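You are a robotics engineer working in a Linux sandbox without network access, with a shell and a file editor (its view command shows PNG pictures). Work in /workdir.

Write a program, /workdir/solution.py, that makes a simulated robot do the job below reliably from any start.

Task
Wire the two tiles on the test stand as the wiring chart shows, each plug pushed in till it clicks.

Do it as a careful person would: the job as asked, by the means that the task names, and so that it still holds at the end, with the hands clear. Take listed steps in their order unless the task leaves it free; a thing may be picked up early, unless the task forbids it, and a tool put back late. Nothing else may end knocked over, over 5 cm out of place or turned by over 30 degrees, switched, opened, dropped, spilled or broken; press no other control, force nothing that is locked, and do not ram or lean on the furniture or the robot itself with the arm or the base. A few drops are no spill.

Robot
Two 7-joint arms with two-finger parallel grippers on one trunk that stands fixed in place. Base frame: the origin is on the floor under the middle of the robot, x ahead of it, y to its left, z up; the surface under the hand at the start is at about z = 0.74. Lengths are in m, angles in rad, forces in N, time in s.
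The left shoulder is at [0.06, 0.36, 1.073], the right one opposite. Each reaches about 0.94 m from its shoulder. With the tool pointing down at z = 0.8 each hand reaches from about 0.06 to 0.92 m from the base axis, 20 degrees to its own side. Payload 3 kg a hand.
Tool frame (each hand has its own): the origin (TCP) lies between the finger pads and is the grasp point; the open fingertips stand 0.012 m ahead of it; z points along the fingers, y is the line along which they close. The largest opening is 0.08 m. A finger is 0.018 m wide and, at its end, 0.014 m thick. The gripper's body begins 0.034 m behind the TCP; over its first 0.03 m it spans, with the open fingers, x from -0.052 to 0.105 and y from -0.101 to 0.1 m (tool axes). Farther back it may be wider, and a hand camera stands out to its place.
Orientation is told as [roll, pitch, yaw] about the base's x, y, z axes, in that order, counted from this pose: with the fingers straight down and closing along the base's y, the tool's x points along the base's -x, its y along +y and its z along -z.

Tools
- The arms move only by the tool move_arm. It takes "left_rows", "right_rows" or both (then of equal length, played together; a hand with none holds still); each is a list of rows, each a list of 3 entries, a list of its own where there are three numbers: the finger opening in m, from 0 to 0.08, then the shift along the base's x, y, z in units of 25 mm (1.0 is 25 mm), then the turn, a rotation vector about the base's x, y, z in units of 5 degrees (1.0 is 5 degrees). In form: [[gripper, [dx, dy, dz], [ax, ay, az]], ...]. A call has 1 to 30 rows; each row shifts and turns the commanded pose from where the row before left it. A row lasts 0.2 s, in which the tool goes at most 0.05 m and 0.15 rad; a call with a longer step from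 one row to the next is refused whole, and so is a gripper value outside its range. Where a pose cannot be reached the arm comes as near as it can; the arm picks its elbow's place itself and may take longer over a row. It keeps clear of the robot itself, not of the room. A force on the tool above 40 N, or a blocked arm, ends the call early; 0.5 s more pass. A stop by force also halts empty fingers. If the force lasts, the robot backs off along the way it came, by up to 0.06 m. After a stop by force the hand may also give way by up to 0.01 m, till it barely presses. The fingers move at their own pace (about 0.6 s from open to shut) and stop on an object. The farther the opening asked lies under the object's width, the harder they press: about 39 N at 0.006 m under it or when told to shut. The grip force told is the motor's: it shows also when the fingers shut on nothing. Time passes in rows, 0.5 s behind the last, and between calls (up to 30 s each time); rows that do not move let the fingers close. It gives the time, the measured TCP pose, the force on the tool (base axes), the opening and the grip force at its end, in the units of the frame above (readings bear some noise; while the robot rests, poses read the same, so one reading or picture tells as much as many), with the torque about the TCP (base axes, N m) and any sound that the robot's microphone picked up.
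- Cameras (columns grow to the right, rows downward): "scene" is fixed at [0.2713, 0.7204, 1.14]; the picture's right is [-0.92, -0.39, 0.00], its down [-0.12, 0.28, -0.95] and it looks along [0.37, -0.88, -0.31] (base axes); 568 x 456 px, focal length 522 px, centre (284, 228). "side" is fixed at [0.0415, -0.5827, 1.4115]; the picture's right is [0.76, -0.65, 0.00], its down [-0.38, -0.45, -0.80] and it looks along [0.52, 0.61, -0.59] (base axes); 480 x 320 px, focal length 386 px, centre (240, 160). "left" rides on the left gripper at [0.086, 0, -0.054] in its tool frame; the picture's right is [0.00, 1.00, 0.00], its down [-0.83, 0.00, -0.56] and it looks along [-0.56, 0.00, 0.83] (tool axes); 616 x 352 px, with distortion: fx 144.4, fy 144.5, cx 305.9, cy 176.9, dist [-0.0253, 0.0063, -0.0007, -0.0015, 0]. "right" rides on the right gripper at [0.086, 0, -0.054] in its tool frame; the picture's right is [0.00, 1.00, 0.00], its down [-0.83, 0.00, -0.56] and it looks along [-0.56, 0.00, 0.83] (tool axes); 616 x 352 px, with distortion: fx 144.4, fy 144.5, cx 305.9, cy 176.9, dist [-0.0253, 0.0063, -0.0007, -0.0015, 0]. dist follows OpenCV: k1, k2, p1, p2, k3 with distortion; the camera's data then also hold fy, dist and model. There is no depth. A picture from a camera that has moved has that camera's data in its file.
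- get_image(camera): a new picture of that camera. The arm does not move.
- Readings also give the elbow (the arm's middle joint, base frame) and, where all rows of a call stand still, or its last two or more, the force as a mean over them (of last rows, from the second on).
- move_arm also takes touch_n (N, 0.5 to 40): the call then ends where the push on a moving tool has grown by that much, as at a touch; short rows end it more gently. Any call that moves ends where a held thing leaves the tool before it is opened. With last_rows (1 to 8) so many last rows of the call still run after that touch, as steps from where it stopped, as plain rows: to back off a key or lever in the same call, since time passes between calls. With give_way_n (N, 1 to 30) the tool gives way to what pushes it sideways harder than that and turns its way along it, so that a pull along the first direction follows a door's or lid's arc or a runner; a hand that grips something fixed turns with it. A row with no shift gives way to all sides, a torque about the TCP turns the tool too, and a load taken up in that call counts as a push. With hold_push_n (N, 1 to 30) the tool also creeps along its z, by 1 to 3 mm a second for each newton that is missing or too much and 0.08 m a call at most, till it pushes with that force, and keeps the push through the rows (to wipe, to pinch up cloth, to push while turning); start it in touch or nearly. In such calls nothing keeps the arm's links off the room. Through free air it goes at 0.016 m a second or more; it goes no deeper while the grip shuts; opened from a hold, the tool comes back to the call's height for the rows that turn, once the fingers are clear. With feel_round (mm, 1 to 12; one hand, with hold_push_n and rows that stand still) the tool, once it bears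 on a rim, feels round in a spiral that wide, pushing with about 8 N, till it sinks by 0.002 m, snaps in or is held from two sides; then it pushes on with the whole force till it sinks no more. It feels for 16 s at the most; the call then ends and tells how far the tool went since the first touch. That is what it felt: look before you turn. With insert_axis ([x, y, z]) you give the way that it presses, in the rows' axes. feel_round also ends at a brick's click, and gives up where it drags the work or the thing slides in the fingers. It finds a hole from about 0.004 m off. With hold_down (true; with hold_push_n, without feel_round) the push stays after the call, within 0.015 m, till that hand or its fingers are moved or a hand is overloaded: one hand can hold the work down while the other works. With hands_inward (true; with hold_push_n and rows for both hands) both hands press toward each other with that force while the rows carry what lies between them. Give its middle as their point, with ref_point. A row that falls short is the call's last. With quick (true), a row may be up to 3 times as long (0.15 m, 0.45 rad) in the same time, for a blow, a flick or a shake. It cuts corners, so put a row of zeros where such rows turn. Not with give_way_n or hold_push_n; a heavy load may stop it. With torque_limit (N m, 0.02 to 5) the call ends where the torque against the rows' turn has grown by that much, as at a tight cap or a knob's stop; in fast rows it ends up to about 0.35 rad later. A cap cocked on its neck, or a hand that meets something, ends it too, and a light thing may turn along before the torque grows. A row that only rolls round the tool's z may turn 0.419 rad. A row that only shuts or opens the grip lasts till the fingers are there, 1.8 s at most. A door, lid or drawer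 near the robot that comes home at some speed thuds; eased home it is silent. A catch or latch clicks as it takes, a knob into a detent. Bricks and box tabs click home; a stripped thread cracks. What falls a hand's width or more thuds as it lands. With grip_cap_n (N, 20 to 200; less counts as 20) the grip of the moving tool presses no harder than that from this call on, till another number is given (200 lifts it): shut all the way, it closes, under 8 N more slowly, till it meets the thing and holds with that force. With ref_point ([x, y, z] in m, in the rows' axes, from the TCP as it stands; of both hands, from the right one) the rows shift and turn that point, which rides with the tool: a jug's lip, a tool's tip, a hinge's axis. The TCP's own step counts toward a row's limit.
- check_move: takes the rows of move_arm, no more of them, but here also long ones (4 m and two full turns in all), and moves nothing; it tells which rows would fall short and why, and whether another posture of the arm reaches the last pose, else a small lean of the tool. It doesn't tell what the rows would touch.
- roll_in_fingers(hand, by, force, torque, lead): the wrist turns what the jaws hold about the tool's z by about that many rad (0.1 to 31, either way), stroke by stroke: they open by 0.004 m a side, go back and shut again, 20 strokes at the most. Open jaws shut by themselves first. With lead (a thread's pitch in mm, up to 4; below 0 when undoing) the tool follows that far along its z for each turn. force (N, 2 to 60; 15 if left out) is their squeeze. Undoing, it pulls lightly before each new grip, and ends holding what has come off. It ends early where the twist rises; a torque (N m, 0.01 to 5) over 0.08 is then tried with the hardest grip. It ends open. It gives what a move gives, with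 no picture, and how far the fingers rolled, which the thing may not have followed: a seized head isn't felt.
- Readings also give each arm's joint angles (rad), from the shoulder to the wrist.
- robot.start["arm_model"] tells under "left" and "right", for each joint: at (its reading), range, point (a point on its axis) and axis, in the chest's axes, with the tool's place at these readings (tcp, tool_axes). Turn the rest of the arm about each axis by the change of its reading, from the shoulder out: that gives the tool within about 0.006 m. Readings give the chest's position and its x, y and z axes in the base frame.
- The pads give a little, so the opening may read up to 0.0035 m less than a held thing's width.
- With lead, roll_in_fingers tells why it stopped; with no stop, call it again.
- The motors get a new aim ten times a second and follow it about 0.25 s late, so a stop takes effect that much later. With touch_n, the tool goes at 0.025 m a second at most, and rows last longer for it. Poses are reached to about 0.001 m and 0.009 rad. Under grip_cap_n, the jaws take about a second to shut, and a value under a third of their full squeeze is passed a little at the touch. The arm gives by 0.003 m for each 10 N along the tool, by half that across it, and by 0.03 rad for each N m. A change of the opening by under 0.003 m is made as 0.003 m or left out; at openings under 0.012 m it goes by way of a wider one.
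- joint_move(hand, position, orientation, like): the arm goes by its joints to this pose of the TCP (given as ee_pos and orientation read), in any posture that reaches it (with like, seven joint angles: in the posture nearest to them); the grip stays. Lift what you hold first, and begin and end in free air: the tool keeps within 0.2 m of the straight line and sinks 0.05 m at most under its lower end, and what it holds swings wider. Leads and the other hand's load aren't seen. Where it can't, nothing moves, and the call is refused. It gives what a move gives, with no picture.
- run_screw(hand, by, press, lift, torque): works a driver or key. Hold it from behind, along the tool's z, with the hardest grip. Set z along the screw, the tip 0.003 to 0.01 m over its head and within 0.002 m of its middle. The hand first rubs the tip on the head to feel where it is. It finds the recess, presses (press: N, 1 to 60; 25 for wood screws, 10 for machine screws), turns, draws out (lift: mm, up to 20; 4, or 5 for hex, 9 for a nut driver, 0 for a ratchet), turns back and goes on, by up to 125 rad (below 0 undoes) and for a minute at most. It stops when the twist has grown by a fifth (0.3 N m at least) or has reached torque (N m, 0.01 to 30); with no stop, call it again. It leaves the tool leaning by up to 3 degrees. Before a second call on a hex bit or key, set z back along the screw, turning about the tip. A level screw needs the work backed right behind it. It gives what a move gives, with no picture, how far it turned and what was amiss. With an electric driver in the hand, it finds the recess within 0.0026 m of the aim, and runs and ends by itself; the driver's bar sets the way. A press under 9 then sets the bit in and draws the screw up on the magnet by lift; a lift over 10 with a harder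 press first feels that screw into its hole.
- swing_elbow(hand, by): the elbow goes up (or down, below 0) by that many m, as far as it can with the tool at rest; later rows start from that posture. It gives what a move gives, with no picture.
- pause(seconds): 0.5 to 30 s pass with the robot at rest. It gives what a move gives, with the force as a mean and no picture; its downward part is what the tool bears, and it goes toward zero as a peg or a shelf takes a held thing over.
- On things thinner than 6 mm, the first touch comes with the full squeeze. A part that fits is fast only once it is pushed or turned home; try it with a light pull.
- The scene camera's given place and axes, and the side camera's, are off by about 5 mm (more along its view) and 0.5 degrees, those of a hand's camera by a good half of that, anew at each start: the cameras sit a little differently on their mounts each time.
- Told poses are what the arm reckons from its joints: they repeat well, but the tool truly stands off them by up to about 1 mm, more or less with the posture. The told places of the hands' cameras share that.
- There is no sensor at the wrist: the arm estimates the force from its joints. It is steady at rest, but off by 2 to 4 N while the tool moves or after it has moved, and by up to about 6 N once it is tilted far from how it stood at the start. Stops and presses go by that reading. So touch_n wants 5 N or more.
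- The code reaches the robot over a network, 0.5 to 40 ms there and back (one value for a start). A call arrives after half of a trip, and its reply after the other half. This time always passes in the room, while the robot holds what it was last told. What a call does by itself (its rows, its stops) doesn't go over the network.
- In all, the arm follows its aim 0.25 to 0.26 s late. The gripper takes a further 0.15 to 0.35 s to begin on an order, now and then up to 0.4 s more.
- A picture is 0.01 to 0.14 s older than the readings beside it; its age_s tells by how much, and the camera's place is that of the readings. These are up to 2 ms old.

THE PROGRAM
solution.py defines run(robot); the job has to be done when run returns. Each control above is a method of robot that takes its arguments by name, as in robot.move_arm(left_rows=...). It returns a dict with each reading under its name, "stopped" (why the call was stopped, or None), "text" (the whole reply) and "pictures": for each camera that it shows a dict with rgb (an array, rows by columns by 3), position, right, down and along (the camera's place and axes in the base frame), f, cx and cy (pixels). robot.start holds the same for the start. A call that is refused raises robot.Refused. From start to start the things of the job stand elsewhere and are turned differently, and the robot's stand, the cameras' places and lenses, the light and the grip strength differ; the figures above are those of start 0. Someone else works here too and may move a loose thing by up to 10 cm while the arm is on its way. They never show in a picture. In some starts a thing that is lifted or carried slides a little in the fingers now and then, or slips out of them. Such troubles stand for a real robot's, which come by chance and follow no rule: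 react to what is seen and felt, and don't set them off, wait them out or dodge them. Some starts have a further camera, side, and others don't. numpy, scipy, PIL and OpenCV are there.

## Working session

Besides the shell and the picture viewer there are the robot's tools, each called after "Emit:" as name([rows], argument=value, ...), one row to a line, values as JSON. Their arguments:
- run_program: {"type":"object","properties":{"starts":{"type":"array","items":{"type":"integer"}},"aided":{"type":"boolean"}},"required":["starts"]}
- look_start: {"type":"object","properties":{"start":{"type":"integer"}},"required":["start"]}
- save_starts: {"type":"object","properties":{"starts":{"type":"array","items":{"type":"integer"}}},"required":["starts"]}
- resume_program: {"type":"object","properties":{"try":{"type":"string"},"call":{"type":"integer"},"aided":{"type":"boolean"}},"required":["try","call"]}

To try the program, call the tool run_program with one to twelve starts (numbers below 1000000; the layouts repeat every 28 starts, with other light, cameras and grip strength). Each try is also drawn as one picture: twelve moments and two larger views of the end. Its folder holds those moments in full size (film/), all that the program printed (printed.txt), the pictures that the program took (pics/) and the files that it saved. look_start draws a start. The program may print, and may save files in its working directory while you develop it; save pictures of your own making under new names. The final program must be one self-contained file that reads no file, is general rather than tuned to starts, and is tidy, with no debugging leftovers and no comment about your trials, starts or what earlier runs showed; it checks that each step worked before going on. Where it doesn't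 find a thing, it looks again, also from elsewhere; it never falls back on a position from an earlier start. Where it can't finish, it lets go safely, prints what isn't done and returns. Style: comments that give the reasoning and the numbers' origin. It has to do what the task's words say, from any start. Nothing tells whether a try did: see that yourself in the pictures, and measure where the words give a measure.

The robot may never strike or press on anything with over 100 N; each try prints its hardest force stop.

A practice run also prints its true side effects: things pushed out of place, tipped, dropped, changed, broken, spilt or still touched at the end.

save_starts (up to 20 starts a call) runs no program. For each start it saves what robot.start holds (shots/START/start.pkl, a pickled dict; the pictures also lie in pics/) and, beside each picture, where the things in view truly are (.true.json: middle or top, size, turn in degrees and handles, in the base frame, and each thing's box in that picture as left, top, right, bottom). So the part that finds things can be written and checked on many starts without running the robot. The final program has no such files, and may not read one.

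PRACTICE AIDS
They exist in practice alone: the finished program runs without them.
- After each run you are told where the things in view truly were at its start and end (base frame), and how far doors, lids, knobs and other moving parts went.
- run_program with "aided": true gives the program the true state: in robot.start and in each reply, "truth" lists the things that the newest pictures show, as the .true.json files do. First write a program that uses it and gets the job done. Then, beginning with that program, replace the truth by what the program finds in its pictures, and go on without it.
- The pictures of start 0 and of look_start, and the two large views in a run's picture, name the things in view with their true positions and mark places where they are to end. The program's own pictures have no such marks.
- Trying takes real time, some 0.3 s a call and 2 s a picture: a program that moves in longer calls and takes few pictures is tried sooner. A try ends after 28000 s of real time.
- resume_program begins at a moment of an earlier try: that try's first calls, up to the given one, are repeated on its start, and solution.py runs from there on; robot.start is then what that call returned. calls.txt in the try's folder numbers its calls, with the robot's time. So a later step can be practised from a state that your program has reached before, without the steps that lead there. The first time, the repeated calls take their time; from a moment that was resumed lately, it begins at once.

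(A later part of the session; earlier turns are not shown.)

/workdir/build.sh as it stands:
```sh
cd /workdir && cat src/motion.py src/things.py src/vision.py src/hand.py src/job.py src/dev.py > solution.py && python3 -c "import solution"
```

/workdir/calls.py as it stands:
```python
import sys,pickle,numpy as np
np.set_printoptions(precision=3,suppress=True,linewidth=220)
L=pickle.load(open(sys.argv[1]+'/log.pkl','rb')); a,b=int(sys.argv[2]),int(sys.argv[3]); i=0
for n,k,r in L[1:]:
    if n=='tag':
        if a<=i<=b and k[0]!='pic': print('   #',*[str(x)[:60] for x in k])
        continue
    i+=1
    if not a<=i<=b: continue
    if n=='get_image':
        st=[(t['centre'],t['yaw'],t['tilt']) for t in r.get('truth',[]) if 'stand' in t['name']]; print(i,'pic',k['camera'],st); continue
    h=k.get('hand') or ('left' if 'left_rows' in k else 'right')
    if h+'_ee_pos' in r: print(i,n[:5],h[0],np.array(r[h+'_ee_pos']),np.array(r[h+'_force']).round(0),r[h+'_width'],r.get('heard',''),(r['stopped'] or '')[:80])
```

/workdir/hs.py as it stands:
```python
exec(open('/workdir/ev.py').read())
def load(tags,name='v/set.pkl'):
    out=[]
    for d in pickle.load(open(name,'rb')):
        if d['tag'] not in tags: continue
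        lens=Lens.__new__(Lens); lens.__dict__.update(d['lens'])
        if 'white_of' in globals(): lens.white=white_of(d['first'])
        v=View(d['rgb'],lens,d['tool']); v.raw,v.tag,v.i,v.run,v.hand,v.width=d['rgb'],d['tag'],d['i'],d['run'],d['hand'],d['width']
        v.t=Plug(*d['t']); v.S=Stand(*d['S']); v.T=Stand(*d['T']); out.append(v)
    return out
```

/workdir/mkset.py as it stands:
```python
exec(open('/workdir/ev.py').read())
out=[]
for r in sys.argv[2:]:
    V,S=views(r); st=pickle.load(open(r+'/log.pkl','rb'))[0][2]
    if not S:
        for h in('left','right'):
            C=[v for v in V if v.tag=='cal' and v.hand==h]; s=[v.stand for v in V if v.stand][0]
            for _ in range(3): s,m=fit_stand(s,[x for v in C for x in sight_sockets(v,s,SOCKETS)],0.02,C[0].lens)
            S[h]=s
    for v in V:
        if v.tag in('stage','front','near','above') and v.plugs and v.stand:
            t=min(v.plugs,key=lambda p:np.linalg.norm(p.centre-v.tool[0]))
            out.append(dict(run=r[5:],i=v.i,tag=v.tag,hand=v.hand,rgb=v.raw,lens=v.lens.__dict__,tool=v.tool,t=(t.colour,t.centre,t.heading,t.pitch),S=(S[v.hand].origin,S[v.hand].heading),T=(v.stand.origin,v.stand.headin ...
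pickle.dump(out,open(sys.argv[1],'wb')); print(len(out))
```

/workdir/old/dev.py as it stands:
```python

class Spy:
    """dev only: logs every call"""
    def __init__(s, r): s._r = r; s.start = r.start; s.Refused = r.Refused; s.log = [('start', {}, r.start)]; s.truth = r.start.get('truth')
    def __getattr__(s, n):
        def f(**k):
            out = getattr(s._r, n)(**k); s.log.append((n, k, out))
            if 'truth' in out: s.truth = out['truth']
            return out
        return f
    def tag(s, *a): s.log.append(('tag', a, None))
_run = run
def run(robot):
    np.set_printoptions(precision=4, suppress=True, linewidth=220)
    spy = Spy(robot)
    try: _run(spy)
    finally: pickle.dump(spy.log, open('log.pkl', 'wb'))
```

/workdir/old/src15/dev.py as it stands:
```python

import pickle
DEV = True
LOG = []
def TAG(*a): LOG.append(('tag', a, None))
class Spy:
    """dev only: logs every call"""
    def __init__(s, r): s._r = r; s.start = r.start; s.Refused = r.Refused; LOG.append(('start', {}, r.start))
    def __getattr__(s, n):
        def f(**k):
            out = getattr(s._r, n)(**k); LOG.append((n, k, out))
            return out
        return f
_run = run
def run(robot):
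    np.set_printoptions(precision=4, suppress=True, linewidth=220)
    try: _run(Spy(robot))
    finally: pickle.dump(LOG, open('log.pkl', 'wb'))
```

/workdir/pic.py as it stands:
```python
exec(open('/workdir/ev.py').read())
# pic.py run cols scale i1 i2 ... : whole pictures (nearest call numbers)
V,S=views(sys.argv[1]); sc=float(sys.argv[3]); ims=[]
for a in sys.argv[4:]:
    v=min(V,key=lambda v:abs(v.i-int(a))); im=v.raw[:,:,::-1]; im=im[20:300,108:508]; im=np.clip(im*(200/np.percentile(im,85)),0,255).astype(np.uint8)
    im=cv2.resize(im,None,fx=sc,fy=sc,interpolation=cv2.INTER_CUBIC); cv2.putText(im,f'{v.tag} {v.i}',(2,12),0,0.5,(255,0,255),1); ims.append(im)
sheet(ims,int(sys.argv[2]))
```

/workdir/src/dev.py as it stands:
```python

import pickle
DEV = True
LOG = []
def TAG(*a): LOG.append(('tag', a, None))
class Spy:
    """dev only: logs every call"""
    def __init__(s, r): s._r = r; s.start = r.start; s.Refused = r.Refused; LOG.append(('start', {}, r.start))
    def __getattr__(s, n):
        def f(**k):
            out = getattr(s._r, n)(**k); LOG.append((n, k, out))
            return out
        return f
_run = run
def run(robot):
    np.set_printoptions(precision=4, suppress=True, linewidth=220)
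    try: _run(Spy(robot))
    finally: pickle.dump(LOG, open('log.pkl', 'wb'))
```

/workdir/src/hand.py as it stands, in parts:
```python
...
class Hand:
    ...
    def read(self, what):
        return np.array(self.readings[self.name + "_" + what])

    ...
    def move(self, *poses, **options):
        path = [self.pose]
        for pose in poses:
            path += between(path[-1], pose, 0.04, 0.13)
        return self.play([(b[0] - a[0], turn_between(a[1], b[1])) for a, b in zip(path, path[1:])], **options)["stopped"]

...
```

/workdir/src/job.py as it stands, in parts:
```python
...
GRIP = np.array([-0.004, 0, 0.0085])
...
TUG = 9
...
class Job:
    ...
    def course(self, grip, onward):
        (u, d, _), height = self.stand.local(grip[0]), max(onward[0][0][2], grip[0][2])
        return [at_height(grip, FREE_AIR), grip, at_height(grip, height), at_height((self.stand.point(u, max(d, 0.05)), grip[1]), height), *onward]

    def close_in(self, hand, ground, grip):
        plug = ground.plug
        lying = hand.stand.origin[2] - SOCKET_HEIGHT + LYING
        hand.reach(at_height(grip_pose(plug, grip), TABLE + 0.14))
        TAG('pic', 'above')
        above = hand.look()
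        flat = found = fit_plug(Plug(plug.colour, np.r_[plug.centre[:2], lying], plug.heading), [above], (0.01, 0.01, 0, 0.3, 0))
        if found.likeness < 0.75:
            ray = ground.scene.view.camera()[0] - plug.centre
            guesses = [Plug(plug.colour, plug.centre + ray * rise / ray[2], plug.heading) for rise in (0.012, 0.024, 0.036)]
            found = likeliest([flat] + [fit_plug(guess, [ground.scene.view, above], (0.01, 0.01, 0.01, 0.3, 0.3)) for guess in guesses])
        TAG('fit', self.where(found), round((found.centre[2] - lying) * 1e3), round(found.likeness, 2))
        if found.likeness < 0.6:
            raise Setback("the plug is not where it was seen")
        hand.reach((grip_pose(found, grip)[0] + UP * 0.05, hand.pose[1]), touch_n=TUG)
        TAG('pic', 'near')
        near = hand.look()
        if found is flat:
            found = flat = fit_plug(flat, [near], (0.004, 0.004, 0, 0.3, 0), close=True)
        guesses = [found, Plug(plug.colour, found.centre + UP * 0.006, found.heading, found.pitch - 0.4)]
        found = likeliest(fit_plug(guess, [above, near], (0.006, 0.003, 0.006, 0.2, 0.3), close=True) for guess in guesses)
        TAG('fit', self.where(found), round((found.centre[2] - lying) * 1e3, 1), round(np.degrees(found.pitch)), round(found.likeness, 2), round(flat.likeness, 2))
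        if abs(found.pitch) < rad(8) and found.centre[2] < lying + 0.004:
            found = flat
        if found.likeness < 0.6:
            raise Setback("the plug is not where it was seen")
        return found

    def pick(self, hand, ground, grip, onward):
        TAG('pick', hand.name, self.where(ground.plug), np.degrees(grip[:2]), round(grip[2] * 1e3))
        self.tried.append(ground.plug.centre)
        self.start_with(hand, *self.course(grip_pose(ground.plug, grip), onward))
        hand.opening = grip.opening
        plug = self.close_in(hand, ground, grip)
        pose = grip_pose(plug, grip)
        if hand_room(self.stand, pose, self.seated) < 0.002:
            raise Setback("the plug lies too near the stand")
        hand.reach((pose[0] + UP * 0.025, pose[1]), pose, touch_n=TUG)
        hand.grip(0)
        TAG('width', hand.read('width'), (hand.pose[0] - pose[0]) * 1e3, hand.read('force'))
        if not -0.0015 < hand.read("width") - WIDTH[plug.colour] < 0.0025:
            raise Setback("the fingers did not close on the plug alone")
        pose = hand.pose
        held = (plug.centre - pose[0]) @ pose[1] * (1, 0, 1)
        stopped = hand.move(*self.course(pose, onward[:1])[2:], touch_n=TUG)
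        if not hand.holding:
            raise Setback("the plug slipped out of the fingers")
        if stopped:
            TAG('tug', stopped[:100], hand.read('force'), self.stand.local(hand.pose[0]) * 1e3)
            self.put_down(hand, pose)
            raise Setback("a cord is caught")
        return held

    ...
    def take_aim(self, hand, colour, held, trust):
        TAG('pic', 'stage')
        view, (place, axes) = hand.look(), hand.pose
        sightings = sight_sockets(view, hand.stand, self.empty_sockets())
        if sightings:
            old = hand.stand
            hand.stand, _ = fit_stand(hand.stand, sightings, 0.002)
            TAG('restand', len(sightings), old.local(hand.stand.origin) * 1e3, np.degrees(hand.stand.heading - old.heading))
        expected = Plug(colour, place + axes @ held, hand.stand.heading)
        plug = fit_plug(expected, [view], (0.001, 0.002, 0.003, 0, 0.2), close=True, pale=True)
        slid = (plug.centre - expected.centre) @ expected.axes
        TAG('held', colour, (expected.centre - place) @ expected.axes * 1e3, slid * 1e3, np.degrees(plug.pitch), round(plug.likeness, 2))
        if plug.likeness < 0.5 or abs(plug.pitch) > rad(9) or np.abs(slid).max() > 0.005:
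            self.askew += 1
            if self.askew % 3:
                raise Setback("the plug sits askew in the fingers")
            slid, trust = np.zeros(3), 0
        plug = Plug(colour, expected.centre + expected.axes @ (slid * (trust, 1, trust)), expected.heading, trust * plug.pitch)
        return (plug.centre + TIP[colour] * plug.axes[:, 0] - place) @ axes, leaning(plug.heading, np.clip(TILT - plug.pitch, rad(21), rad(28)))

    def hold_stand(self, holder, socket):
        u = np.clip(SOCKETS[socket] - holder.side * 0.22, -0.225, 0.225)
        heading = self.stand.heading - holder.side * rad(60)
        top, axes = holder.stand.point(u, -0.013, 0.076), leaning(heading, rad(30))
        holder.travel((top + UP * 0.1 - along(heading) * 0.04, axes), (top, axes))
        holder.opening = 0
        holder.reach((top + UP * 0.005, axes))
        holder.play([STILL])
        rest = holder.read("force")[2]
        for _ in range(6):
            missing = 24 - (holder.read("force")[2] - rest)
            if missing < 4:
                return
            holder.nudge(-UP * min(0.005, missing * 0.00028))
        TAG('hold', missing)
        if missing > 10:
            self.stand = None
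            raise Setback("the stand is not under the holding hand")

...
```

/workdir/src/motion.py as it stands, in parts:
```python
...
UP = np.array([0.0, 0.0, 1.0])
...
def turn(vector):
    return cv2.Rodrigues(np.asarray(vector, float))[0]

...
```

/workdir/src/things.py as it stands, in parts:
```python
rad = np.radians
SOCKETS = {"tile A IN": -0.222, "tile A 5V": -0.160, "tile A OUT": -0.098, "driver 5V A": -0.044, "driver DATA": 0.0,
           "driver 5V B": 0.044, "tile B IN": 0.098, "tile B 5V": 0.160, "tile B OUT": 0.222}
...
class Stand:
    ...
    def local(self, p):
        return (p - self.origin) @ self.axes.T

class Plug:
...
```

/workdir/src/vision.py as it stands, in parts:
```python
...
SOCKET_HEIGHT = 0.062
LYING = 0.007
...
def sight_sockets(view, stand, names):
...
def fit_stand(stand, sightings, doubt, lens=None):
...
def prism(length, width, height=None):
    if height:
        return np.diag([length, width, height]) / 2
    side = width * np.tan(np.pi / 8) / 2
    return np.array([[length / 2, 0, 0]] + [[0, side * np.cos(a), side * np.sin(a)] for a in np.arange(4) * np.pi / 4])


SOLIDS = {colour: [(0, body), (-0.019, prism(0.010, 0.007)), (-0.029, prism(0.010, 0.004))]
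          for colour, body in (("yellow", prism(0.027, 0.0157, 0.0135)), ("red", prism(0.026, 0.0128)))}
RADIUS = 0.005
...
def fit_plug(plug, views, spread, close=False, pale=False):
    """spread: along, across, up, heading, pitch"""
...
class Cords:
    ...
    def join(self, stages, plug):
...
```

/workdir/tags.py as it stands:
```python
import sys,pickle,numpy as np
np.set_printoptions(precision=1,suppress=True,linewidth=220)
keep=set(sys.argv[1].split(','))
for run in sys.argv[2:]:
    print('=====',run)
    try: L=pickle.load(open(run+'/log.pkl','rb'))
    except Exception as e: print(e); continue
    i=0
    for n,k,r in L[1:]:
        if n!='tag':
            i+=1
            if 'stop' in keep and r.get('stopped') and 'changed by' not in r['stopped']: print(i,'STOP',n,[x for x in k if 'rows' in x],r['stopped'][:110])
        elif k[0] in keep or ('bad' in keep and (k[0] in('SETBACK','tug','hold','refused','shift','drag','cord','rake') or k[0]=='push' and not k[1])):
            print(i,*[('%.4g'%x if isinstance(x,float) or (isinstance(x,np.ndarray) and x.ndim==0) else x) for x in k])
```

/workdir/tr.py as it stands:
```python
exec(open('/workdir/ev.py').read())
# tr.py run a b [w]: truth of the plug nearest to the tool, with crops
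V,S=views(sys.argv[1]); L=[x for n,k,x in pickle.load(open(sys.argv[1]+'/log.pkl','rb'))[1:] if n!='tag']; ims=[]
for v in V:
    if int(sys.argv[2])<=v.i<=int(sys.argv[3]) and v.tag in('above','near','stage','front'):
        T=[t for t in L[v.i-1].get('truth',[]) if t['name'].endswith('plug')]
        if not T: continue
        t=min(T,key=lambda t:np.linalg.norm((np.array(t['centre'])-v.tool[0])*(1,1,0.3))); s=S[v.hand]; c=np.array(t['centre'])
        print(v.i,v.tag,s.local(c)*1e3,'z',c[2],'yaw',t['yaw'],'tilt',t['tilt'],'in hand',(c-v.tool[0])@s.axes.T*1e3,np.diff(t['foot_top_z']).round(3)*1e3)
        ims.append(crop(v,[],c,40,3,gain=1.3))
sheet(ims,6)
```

```bash
cd /workdir && cat > chk.py <<'E'
import sys,pickle,numpy as np,collections
U={"AI":-222,"A5":-160,"AO":-98,"5A":-44,"DA":0,"5B":44,"BI":98,"B5":160,"BO":222}
WANT={frozenset(x) for x in(("AI","DA"),("AO","BI"),("A5","5A"),("5B","B5"))}
for run in sys.argv[1:]:
    L=pickle.load(open(run+'/log.pkl','rb')); c=[k for n,k,r in L if n=='tag' and k[0]=='cal'][-1]; o,h=c[4],c[5]
    got=set(); ds=[]
    for r in [r for n,k,r in L if n=='get_image'][-2:]:
        leads=[]
        for t in r.get('truth',[]):
            if t['name'].endswith('lead'): leads.append([])
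            elif t['name'].endswith('plug') and leads:
                p=(np.array(t['centre'])-o)*1e3; u=p@[np.sin(h),-np.cos(h),0]; d=-p@[np.cos(h),np.sin(h),0]
                n=min(U,key=lambda n:abs(U[n]-u)); ok=abs(U[n]-u)<5 and abs(p[2])<4 and d<17; leads[-1].append(n if ok else '?'); ds.append(round(d))
        got|={frozenset(l) for l in leads if len(l)==2}
    C=collections.Counter(k[0] if k[0]!='push' else 'push'+'-+'[k[1]] for n,k,r in L if n=='tag')
    st=sum(1 for n,k,r in L[1:] if n!='tag' and r.get('stopped') and '40 N' in r['stopped'] or n!='tag' and 'passed its limit' in (r.get('stopped') or ''))
    print(run[5:],'OK ' if got==WANT else 'BAD %s'%[sorted(g) for g in got],'d',(min(ds),max(ds)) if ds else '',sum(n!='tag' for n,k,r in L),{k:C[k] for k in('SETBACK','push-','shift','rake','drag','tug','refused') if C[k]},'stops %d'%st if st else '')
E
python3 chk.py runs/015_* runs/016_*;  python3 tags.py stop,bad,lead runs/016_* | sed 's/stopped in row.*measured one/STOP/' | cut -c1-150
```

```text
015_start1 OK  d (12, 15) 418 {'push-': 1, 'shift': 1} stops 1
015_start2 OK  d (12, 16) 415 {'shift': 1, 'drag': 2} 
015_start3 BAD [['?', 'AI'], ['AO', 'BI'], ['5B', 'B5'], ['5A', 'A5']] d (10, 108) 1097 {'SETBACK': 29, 'push-': 9, 'shift': 11, 'drag': 11} stops 3
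015_start4 OK  d (12, 14) 442 {'SETBACK': 1, 'push-': 1, 'shift': 1} 
015_start5 OK  d (11, 15) 415 {'push-': 1, 'drag': 2} 
015_start6 BAD [['BI', 'DA'], ['?', 'AO'], ['5B', 'B5'], ['5A', 'A5']] d (13, 93) 872 {'SETBACK': 34, 'shift': 7, 'drag': 2} stops 1
016_start3 OK  d (11, 14) 641 {'SETBACK': 3, 'push-': 4, 'shift': 5, 'drag': 2, 'tug': 1} stops 2
016_start6 OK  d (13, 16) 477 {'SETBACK': 1, 'push-': 2, 'shift': 1} stops 1
===== runs/016_start3
49 lead tile A IN ['y(-200 76 h8)', 'y(-104 65 h7)'] 15 45 3
49 shift y(-1 72 h-2) [  0. 120.] 2 True
67 lead tile A IN ['y(-104 64 h7)', 'y(-200 76 h8)'] 15 45 3
67 shift r(-108 136 h7) [-130.  160.] -7 True
83 lead tile A IN ['y(-105 65 h3)', 'y(-200 76 h9)'] 15 45 3
105 hold 4.1
116 push False None  1:-1 2:9 4:8 6:12 6:19 6:25 6:31 tcp d 23.3
136 STOP move_arm ['left_rows'] stopped in row 2 (left hand): the force on the tool passed its limit at 40 N (the readings are from after the 
136 push False STOP  -0:-1 2:7 2:13 4:12 5:14 6:20 6:27 6:33 8:29 8:36 10:2 tcp d 19.3
146 SETBACK the plug sits askew in the fingers
149 lead tile A IN ['y(-231 101 h1)', 'y(-107 58 h-14)'] 16 44 3
190 lead tile A IN ['y(-123 54 h-1)', 'y(-222 16 h0)'] 13 47 3
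219 push False None  0:1 1:14 1:16 tcp d 28.9
237 STOP move_arm ['right_rows'] stopped in row 2 (right hand): the force on the tool passed its limit at 40 N (the readings are from after the
237 push False STOP  -0:-0 2:6 3:13 3:16 5:15 5:24 5:29 5:34 6:4 tcp d 24.8
247 SETBACK the plug sits askew in the fingers
251 lead tile A IN ['y(-37 97 h-10)', 'y(-222 16 h0)'] 13 47 3
251 shift r(-88 105 h18) [-110.  160.] -18 True
267 lead tile A IN ['y(-41 93 h-23)', 'y(-222 16 h0)'] 14 46 3
290 hold 4.3
311 lead tile A OUT ['y(-0 122 h-4)', 'y(96 70 h-3)'] 17 43 2
311 shift r(49 59 h-8) [ 50. 160.] 8 True
327 lead tile A OUT ['y(96 70 h-3)', 'y(-1 122 h-4)'] 20 40 2
327 drag left r(-103 77 h26) [-74.6 136.7] [-90. 230.] 22
332 cord 0.0022 [ 0.3  0.1 -0.8] [0.  0.3 1.8]
340 lead tile A OUT ['y(96 70 h-3)', 'y(-1 122 h-4)'] 18 42 2
381 lead tile A OUT ['y(-3 114 h30)', 'y(98 16 h0)'] 12 48 2
392 tug stopped in row 8 (left hand): the force on the tool changed by as much as was asked; the commanded p [ 0.6  0.2 -0.1] [-42.1  78.7  59. ]
395 SETBACK a cord is caught
399 lead tile A OUT ['y(-1 113 h32)', 'y(98 16 h0)'] 11 49 2
399 shift r(33 126 h19) [ 70. 150.] -55 True
415 lead tile A OUT ['y(-5 112 h52)', 'y(98 16 h0)'] 13 47 2
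458 lead tile A 5V ['r(-203 143 h24)', 'r(-109 165 h21)'] 9 51 1
499 lead tile A 5V ['r(-111 154 h-47)', 'r(-160 16 h0)'] 10 50 1
540 lead driver 5V B ['r(142 75 h11)', 'r(-4 100 h31)'] 8 52 0
540 drag right r(-4 100 h31) [ 22.7 148.2] [120. 190.] 29
544 cord 0.0026 [ 0.1 -0.3 -0.5] [ 0.4 -0.9 -0.1]
551 lead driver 5V B ['r(89 146 h30)', 'r(143 76 h26)'] 9 51 0
573 hold 5.1
594 lead driver 5V B ['r(87 145 h42)', 'r(160 16 h0)'] 9 51 0
616 hold 4
===== runs/016_start6
49 lead tile A IN ['y(134 66 h-5)', 'y(38 62 h-4)'] 12 15 2
49 shift r(-179 104 h28) [-190.  140.] -28 True
65 lead tile A IN ['y(38 62 h-4)', 'y(134 66 h-5)'] 12 11 2
106 lead tile A IN ['y(133 63 h-27)', 'y(-0 16 h0)'] 9 14 2
148 lead tile A OUT ['y(191 56 h3)', 'y(95 64 h3)'] 14 46 1
192 lead tile A OUT ['y(190 54 h-11)', 'y(98 16 h0)'] 10 50 1
233 lead tile A 5V ['r(-190 139 h14)', 'r(-265 149 h17)'] 10 50 0
276 lead tile A 5V ['r(-265 144 h47)', 'r(-160 16 h0)'] 6 15 0
308 push False None  0:1 3:10 4:13 4:17 5:23 5:25 6:32 tcp d 21.7
327 STOP move_arm ['left_rows'] stopped in row 2 (left hand): the force on the tool passed its limit at 40 N (the readings are from after the 
327 push False STOP  -0:1 2:10 3:14 3:18 3:24 4:31 4:34 6:35 7:35 8:6 tcp d 19.0
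337 SETBACK the plug sits askew in the fingers
349 lead tile A 5V ['r(-49 156 h-43)', 'r(-160 16 h0)'] 31 19 0
390 lead driver 5V B ['r(372 81 h13)', 'r(279 104 h13)'] 8 44 0
430 lead driver 5V B ['r(365 73 h-58)', 'r(160 16 h0)'] 7 53 0
```

```bash
cd /workdir && export OMP_NUM_THREADS=1; python3 tags.py push,held runs/016_* | sed 's/stopped in row.*measured one/STOP/' | cut -c1-150; python3 tr.py runs/016_start3 92 245 | grep -v "above\|near"; python3 tr.py runs/016_start6 284 370 | grep -v "above\|near"; python3 calls.py runs/016_start3 108 118;  python3 calls.py runs/016_start3 126 137
```

```text
===== runs/016_start3
95 held yellow [ 3.7 -0.  -8.1] [-0.1  0.5 -0.5] 8.1 1.06
116 push False None  1:-1 2:9 4:8 6:12 6:19 6:25 6:31 tcp d 23.3
121 held yellow [ 3.7 -0.  -8.1] [ 0.   0.4 -0.5] 8.124 1.05
136 push False STOP  -0:-1 2:7 2:13 4:12 5:14 6:20 6:27 6:33 8:29 8:36 10:2 tcp d 19.3
140 held yellow [ 3.7 -0.  -8.1] [-1.5  0.5  0.2] 11.55 1.08
161 held yellow [ 3.5  0.  -8.4] [-0.5  0.4  0.5] 0.7047 1.03
181 push True None  -1:0 4:3 5:5 6:8 7:11 9:10 12:10 tcp d 17.1
203 held yellow [ 4.4 -0.  -9. ] [ 0.6  0.5 -3.3] 7.649 1.04
219 push False None  0:1 1:14 1:16 tcp d 28.9
224 held yellow [ 4.3  0.1 -9. ] [ 0.7  0.5 -3.2] 7.018 1.04
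237 push False STOP  -0:-0 2:6 3:13 3:16 5:15 5:24 5:29 5:34 6:4 tcp d 24.8
241 held yellow [ 4.4  0.  -9. ] [ 0.2  0.5 -4.5] 11.54 1.06
280 held yellow [ 4.  -0.1 -8.4] [-0.9  0.5  1. ] -2.477 1.06
302 push True None  -0:0 3:4 4:7 7:5 8:11 8:14 9:18 13:12 tcp d 17.1
352 held yellow [ 3.9  0.  -8.4] [-0.5  0.5  0. ] -1.985 1.03
372 push True None  0:1 3:5 6:5 7:10 8:14 9:13 12:10 tcp d 17.9
428 held yellow [ 3.8  0.  -8.9] [0.2 0.4 0.4] -1.453 1.03
449 push True None  -1:2 2:6 4:8 6:8 6:11 8:14 8:22 11:16 tcp d 18.6
470 held red [ 4.3 -0.  -8.6] [-1.8  0.5  0.8] 2.511 1.07
490 push True None  -0:-1 3:5 4:7 5:10 6:12 9:11 11:13 tcp d 16.3
511 held red [ 3.2 -0.  -8.5] [-1.5  0.5  0.6] 1.284 1.08
531 push True None  -0:-1 3:6 3:8 5:14 6:17 8:16 9:16 tcp d 17.0
563 held red [ 4.2  0.1 -8.5] [-1.5  0.3  0.6] 1.038 1.08
585 push True None  -0:0 3:6 4:9 4:13 5:16 6:20 8:18 10:18 tcp d 17.1
606 held red [ 4.1 -0.  -7.9] [-0.9  0.3  0.7] 2.535 1.06
626 push True None  0:0 3:5 4:8 5:11 6:14 9:13 tcp d 18.6
===== runs/016_start6
77 held yellow [ 3.7  0.  -8.2] [-0.5  0.6  0.8] 0.1998 1.04
97 push True None  -0:2 3:5 5:5 7:8 7:13 8:15 12:12 tcp d 17.7
118 held yellow [ 3.7  0.  -8.6] [-1.   0.7  1. ] 0.1695 1.04
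139 push True None  -1:-0 2:6 5:5 5:9 6:14 7:18 7:23 12:17 tcp d 17.6
161 held yellow [ 3.9 -0.1 -8.8] [0.4 0.2 0.2] 1.105 1.05
183 push True None  -0:-0 3:5 5:4 6:7 7:12 7:16 8:18 8:23 12:19 tcp d 17.6
204 held yellow [ 3.9  0.  -9.6] [1.2 0.6 0.2] -1.654 1.03
224 push True None  -0:1 2:8 4:8 5:12 6:15 7:19 11:15 tcp d 20.0
245 held red [ 3.2 -0.  -8.4] [-2.1  0.6  0.7] 4.574 1.06
264 push True None  1:-0 3:7 4:9 5:14 6:18 9:16 tcp d 17.2
288 held red [ 4.1 -0.  -8.7] [-1.3  0.7  0.3] 1.033 1.07
308 push False None  0:1 3:10 4:13 4:17 5:23 5:25 6:32 tcp d 21.7
313 held red [ 4.1 -0.  -8.7] [-1.1  0.6  0.7] 6.586 1.08
327 push False STOP  -0:1 2:10 3:14 3:18 3:24 4:31 4:34 6:35 7:35 8:6 tcp d 19.0
331 held red [ 4.   0.  -8.7] [-3.4  0.7  0.5] 12.43 1.08
361 held red [ 3.5 -0.  -8.6] [-1.6  0.6  0.4] 1.371 1.08
381 push True None  -0:2 3:11 3:13 4:17 5:22 7:19 9:20 tcp d 17.6
402 held red [ 3.7  0.  -8.3] [-0.7  0.  -0. ] 1.705 1.05
421 push True None  -0:1 3:6 4:9 6:11 7:13 9:11 tcp d 18.1
442 held red [ 4.1  0.  -8.5] [-0.9 -0.   0.1] 0.4759 1.06
462 push True None  -0:2 3:8 4:12 4:14 5:18 5:23 9:19 tcp d 18.9
95 stage [-196.7   45.1   49.8] z 0.853 yaw -91.0 tilt 97 in hand [ 0.3 -4.7 -9.4] [21.]
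109 front [-222.    28.7   -3.2] z 0.8 yaw -91.0 tilt 95 in hand [-0.4 -5.1 -9.7] [19.]
121 stage [-246.7   44.2   49.8] z 0.853 yaw -91.0 tilt 99 in hand [-0.4 -5.3 -9.3] [21.]
125 front [-222.    29.7   -4.2] z 0.799 yaw -91.0 tilt 97 in hand [-0.2 -4.6 -9.5] [20.]
140 stage [-196.6   47.1   49.8] z 0.853 yaw -91.0 tilt 101 in hand [-0.1 -3.3 -9.1] [24.]
161 stage [-197.7   45.1   49.8] z 0.853 yaw -91.0 tilt 90 in hand [-0.1 -4.7 -9.1] [14.]
174 front [-222.1   27.7   -1.2] z 0.802 yaw -92.0 tilt 90 in hand [-0.  -5.3 -9. ] [15.]
203 stage [-24.2  41.6  45. ] z 0.848 yaw -91.0 tilt 98 in hand [ -0.2  -7.3 -13.9] [22.]
216 front [ 1.5 26.9 -5. ] z 0.798 yaw -92.0 tilt 96 in hand [ -0.4  -7.2 -14.1] [20.]
224 stage [25.9 42.3 45. ] z 0.848 yaw -91.0 tilt 98 in hand [  0.6  -7.2 -13.8] [22.]
228 front [ 0.5 27.  -3. ] z 0.8 yaw -92.0 tilt 100 in hand [  0.2  -7.4 -13.7] [22.]
241 stage [-23.1  42.5  44. ] z 0.847 yaw -91.0 tilt 101 in hand [  0.5  -6.4 -14.4] [24.]
288 stage [-68.7  46.5  50.4] z 0.853 yaw -95.0 tilt 90 in hand [ 0.2 -4.2 -9.5] [18.]
301 front [-42.1  28.3  -1.6] z 0.801 yaw -94.0 tilt 90 in hand [ 0.6 -4.  -9.3] [19.]
313 stage [-18.6  46.5  50.4] z 0.853 yaw -97.0 tilt 96 in hand [ 0.7 -3.5 -9.7] [24.]
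317 front [-43.1  27.4  -3.6] z 0.799 yaw -96.0 tilt 94 in hand [ 0.2 -3.6 -9.7] [22.]
331 stage [-69.5  49.5  50.4] z 0.853 yaw -99.0 tilt 100 in hand [-0.1 -0.4 -8.6] [27.]
361 stage [-68.7  47.5  49.4] z 0.852 yaw -94.0 tilt 90 in hand [-0.2 -3.  -9.5] [19.]
108 move_ l [0.74  0.159 0.81 ] [-2.  0.  1.] 0.015  
109 pic left [([0.811, -0.065, 0.801], -91.0, 0)]
110 move_ l [0.745 0.158 0.81 ] [-1. -1. -1.] 0.015  
111 move_ l [0.746 0.159 0.81 ] [-11.   2.   4.] 0.015  
112 move_ l [0.748 0.159 0.81 ] [-10.   1.   2.] 0.015  
113 move_ l [0.75  0.158 0.81 ] [-13.   2.   4.] 0.015  
114 move_ l [0.75  0.158 0.81 ] [-20.   4.   5.] 0.015  
115 move_ l [0.75  0.158 0.81 ] [-27.   4.   6.] 0.015  
116 move_ l [0.75  0.158 0.81 ] [-33.   6.   8.] 0.015  
   # push False None  1:-1 2:9 4:8 6:12 6:19 6:25 6:31 tcp d 23.3
117 move_ l [0.75  0.158 0.81 ] [ 1. -0. -1.] 0.015  
118 move_ l [0.734 0.159 0.811] [-1. -1.  0.] 0.015  
126 move_ l [0.744 0.159 0.809] [-1. -1. -0.] 0.015  
127 move_ l [0.746 0.159 0.809] [-9.  1.  4.] 0.015  
128 move_ l [0.746 0.159 0.809] [-15.   2.   6.] 0.015  
129 move_ l [0.749 0.159 0.808] [-13.  -0.   2.] 0.0152  
130 move_ l [0.75  0.159 0.808] [-15.   1.   4.] 0.015  
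131 move_ l [0.75  0.159 0.808] [-22.   1.   6.] 0.015  
132 move_ l [0.75  0.159 0.809] [-28.   3.   7.] 0.015  
133 move_ l [0.75  0.159 0.809] [-35.   3.   9.] 0.015  
134 move_ l [0.752 0.159 0.808] [-31.   5.   9.] 0.015  
135 move_ l [0.752 0.159 0.808] [-37.   7.  11.] 0.015  
136 move_ l [0.754 0.159 0.808] [-4.  2.  5.] 0.015  stopped in row 2 (left hand): the force on the tool passed its limit at 40 N (th
   # push False stopped in row 2 (left hand): the force on the tool passed i  -0:-1 2:7 2:13 4:12 5:14 6:20 6:27 6:33 8:29 8:36 10:2 tcp d 19.3
137 move_ l [0.736 0.159 0.808] [-1. -1.  0.] 0.015  
```

```bash
cd /workdir && export OMP_NUM_THREADS=1; cat > pf.py <<'E'
import sys,pickle,numpy as np
np.set_printoptions(precision=0,suppress=True,linewidth=200)
for run in sys.argv[1:]:
    L=pickle.load(open(run+'/log.pkl','rb')); h=[k for n,k,r in L if n=='tag' and k[0]=='cal'][-1][5]; A=np.array([[np.sin(h),-np.cos(h),0],[-np.cos(h),-np.sin(h),0],[0,0,1]]); seq=None; out=[]
    for n,k,r in L:
        if n=='tag' and k[0]=='held': col=k[1][0]
        if n=='tag' and k==('pic','front'): seq=[]; rest=last
        elif n=='tag' and k[0]=='push':
            F=np.array(seq); i=F[:,1].argmax(); j=min(2,len(F)-1); out.append('%s%s %.0f(%.0f %.0f|%.0f %.0f)'%(col,'-+'[k[1]],F[i,1],F[j,0],F[j,2],F[i,0],F[i,2])); seq=None
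        elif n=='move_arm':
            hand='left' if 'left_rows' in k else 'right'; last=A@r[hand+'_force']
            if seq is not None and np.any(k[hand+'_rows'][0][1]): seq.append(last-rest)
    print(run[5:],' '.join(out))
E
python3 pf.py runs/015_start[12456] runs/016*
```

```text
015_start1 y+ 26(1 0|5 4) y+ 16(-1 -0|-3 5) y- 35(-0 -3|6 5) y+ 15(-1 -0|-0 2) y+ 19(-0 -1|-7 2) r+ 15(-4 2|-3 2) r+ 14(-5 4|-4 3) r+ 11(-1 3|-0 2) r+ 19(1 4|2 5)
015_start2 y+ 16(-2 -2|-5 -1) y+ 18(0 1|2 5) y+ 25(-4 0|-6 3) y+ 22(-0 1|2 3) r+ 10(-5 4|-5 5) r+ 13(-1 2|-0 4) r+ 12(3 3|2 4) r+ 15(3 1|5 3)
015_start4 y+ 15(1 0|2 2) y+ 14(-3 1|-4 4) y- 36(0 -1|3 3) y+ 24(1 1|4 5) y+ 19(-2 0|-4 1) r+ 22(-3 1|-5 5) r+ 15(-4 3|-6 4) r+ 10(-1 4|1 4) r+ 12(-0 1|1 1)
015_start5 y+ 13(1 1|3 3) y+ 17(-1 1|-2 3) y+ 22(-1 3|2 5) y+ 16(-3 0|-5 2) r+ 21(0 4|-3 7) r+ 8(-2 2|-2 2) r- 18(1 5|1 5) r+ 31(2 3|4 8) r+ 20(-1 4|2 6)
015_start6 y+ 15(-3 1|-4 4) y+ 27(1 2|7 5) y+ 21(-1 2|-2 3) r+ 21(-1 2|-2 3) r+ 22(-2 0|-4 3) r+ 10(3 1|2 3) r+ 18(2 1|5 4)
016_start3 y- 31(-2 3|-6 8) y- 36(-3 6|-6 11) y+ 11(1 1|-0 3) y- 16(1 3|1 3) y- 34(1 2|5 7) y+ 18(1 -1|3 1) y+ 13(0 1|2 2) y+ 21(-1 -2|-4 3) r+ 14(-0 1|-0 4) r+ 17(-1 1|-5 3) r+ 20(-2 3|0 4) r+ 14(2 -0|4 1)
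016_start6 y+ 15(-1 1|-2 2) y+ 23(-3 1|-2 4) y+ 23(0 2|5 6) y+ 19(-1 1|-1 4) r+ 18(-2 4|-1 6) r- 32(-4 1|-5 6) r- 35(-0 3|-4 5) r+ 22(-1 2|-2 5) r+ 13(4 3|5 4) r+ 22(1 3|5 6)
```

```bash
cd /workdir && export OMP_NUM_THREADS=1; python3 mkset.py v/set3.pkl runs/014_* runs/015_* runs/016_* ; cat > t6.py <<'E'
exec(open('/workdir/hs.py').read())
A=load(('above','near','stage'),'v/set3.pkl')
V=[v for v in A if v.tag=='stage' and abs(v.t.pitch)<0.15 and np.linalg.norm(v.t.centre-v.tool[0])<0.012 and not(v.run=='014_start2' and 300<v.i<501)]
for v in V: s=sight_sockets(v,v.S,SOCKETS); v.S2=fit_stand(v.S,s,0.002)[0] if s else v.S
N=[(a,v) for a,v in zip(A,A[1:]) if a.tag=='above' and v.tag=='near' and abs(v.t.pitch)<0.02 and np.linalg.norm(a.t.centre-v.t.centre)<0.003 and v.run!='014_start2'][::2]
for col,body in[('red',prism(L,W)) for L,W in((0.026,0.0128),(0.026,0.0134),(0.027,0.0134),(0.026,0.0138))]+[('yellow',prism(*x)) for x in((0.027,0.0157,0.0135),(0.027,0.016,0.0135),(0.027,0.016,0.0138))]:
    SOLIDS[col][0]=(0,body); E=[];G=[]
    for v in V:
        if v.t.colour!=col: continue
        t=v.t; hd=v.S.heading; p=fit_plug(Plug(col,v.tool[0]-turn(UP*hd)@GRIP,hd),[v],(0.001,0.002,0.003,0,0.2),True,True); tip=lambda p:p.centre+p.axes[:,0]*0.025
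        E.append(np.r_[(v.S2.local(tip(p))-v.T.local(tip(t)))*1e3,np.degrees(p.pitch-t.pitch)])
    for a,v in N:
        if v.t.colour!=col: continue
        z=v.S.origin[2]-SOCKET_HEIGHT+LYING; hd=np.arctan2(-v.tool[1][1,0],-v.tool[1][0,0])
        f=fit_plug(Plug(col,np.r_[v.t.centre[:2],z],hd),[v],(0.004,0.004,0,0.3,0),True); q=fit_plug(f,[a,v],(0.006,0.003,0.006,0.2,0.3),True); G.append([(q.centre[2]-z)*1e3,np.degrees(q.pitch)])
    print(col,np.abs(body).max(1)[:3]*2e3,len(E),np.median(E,0),np.std(E,0),'| table',len(G),np.median(G,0),np.std(G,0))
E
python3 t6.py
```

```text
503
red [26.   5.3  3.7] 45 [-0.6  0.2  1.2  1.4] [0.8 0.9 0.9 1.4] | table 15 [ 1.3 -0.1] [0.3 0.7]
red [26.   5.6  3.9] 45 [-0.6 -1.1  0.4  0.4] [0.8 0.9 1.  1.6] | table 15 [ 0.2 -0.5] [0.3 1. ]
red [27.   5.6  3.9] 45 [-0.6 -1.2  0.2 -0.3] [0.7 0.9 1.  1.5] | table 15 [ 0.3 -2.6] [0.3 0.8]
red [26.   5.7  4. ] 45 [-0.6 -1.9 -0.2 -0.4] [0.7 0.9 1.  1.6] | table 15 [-0.5 -1.5] [0.3 1.2]
yellow [27.  15.7 13.5] 42 [-0.5  0.3 -0.  -0.6] [0.7 0.9 0.7 1.4] | table 17 [0.2 0.6] [0.6 1.5]
yellow [27.  16.  13.5] 42 [-0.5 -0.5 -0.1 -0.3] [0.7 0.9 0.7 1.4] | table 17 [-0.6  2. ] [0.5 1.7]
yellow [27.  16.  13.8] 42 [-0.5 -0.6 -0.4 -1. ] [0.7 0.9 0.7 1.4] | table 17 [-0.7  1.2] [0.5 1.7]
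```

```bash
cd /workdir && export OMP_NUM_THREADS=1; python3 - <<'E'
def rep(f,a,b):
    s=open(f).read(); assert a in s,a; open(f,'w').write(s.replace(a,b))
rep('src/vision.py','prism(0.026, 0.0128)','prism(0.026, 0.0134)')
rep('src/job.py','if plug.likeness < 0.5 or abs(plug.pitch) > rad(9) or','if plug.likeness < 0.5 or not -rad(8) < plug.pitch < rad(5) or')
rep('src/job.py','if abs(found.pitch) < rad(8) and found.centre[2] < lying + 0.004:','if abs(found.pitch) < rad(5) and found.centre[2] < lying + 0.003:')
E
sh build.sh; python3 calls.py runs/016_start3 389 395; python3 pic.py runs/016_start3 3 1.3 381 399 415 540 551 630
```

```text
389 pic left [([0.812, -0.065, 0.801], -91.0, 0)]
   # fit y(-4 113 h30) 0.7 -1 1.02 1.05
390 move_ l [ 0.654 -0.059  0.756] [-1.  0. -1.] 0.028  
391 move_ l [ 0.654 -0.059  0.756] [-0.  0. -1.] 0.0152  
   # width 0.0152 [ 0.064 -0.299 -0.083] [-0.1  0.4 -0.8]
392 move_ l [ 0.691 -0.02   0.862] [ 1.  0. -0.] 0.0152  stopped in row 8 (left hand): the force on the tool changed by as much as was as
   # tug stopped in row 8 (left hand): the force on the tool changed  [ 0.6  0.2 -0.1] [-42.101  78.718  59.036]
393 move_ l [ 0.653 -0.06   0.758] [0. 1. 1.] 0.0152  
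394 move_ l [ 0.653 -0.06   0.759] [1. 1. 1.] 0.0232  
395 move_ l [ 0.652 -0.06   0.93 ] [-1.  1. -1.] 0.0232  
   # SETBACK a cord is caught
```

View /workdir/v/m.png

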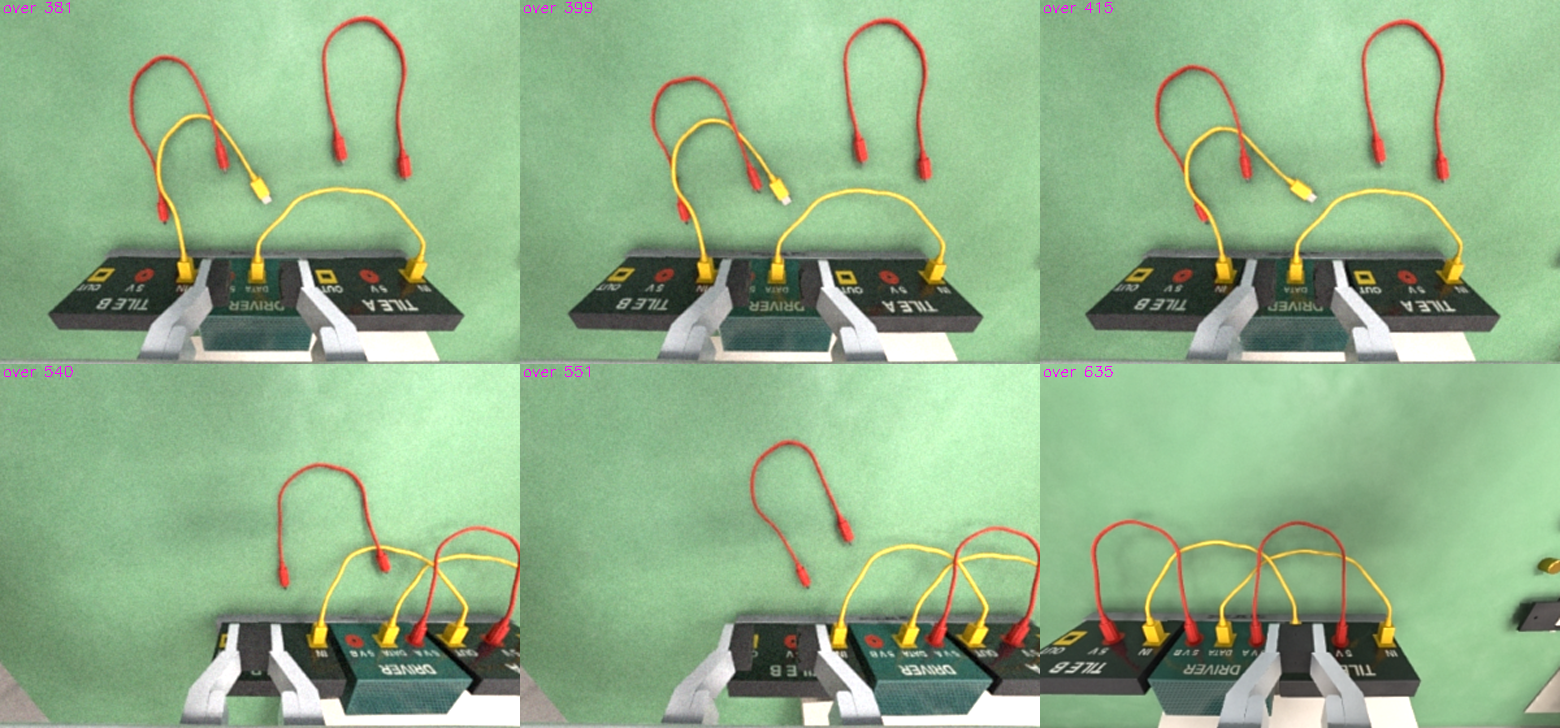

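```bash
cd /workdir && python3 - <<'E'
def rep(f,a,b):
    s=open(f).read(); assert a in s,a; open(f,'w').write(s.replace(a,b))
rep('src/job.py','''        stopped = hand.move(*self.course(pose, onward[:1])[2:], touch_n=TUG)
''','''        stopped = all(hand.holding and hand.move(*self.course(hand.pose, onward[:1])[2:], touch_n=TUG) for _ in range(2))
''')
rep('src/job.py',"TAG('tug', stopped[:100], ","TAG('tug', ")
rep('src/job.py',"        TAG('hold', missing)\n        if missing > 10:\n","        if missing > 10:\n            TAG('hold', missing)\n")
E
sh build.sh
```

```text
(no output)
```

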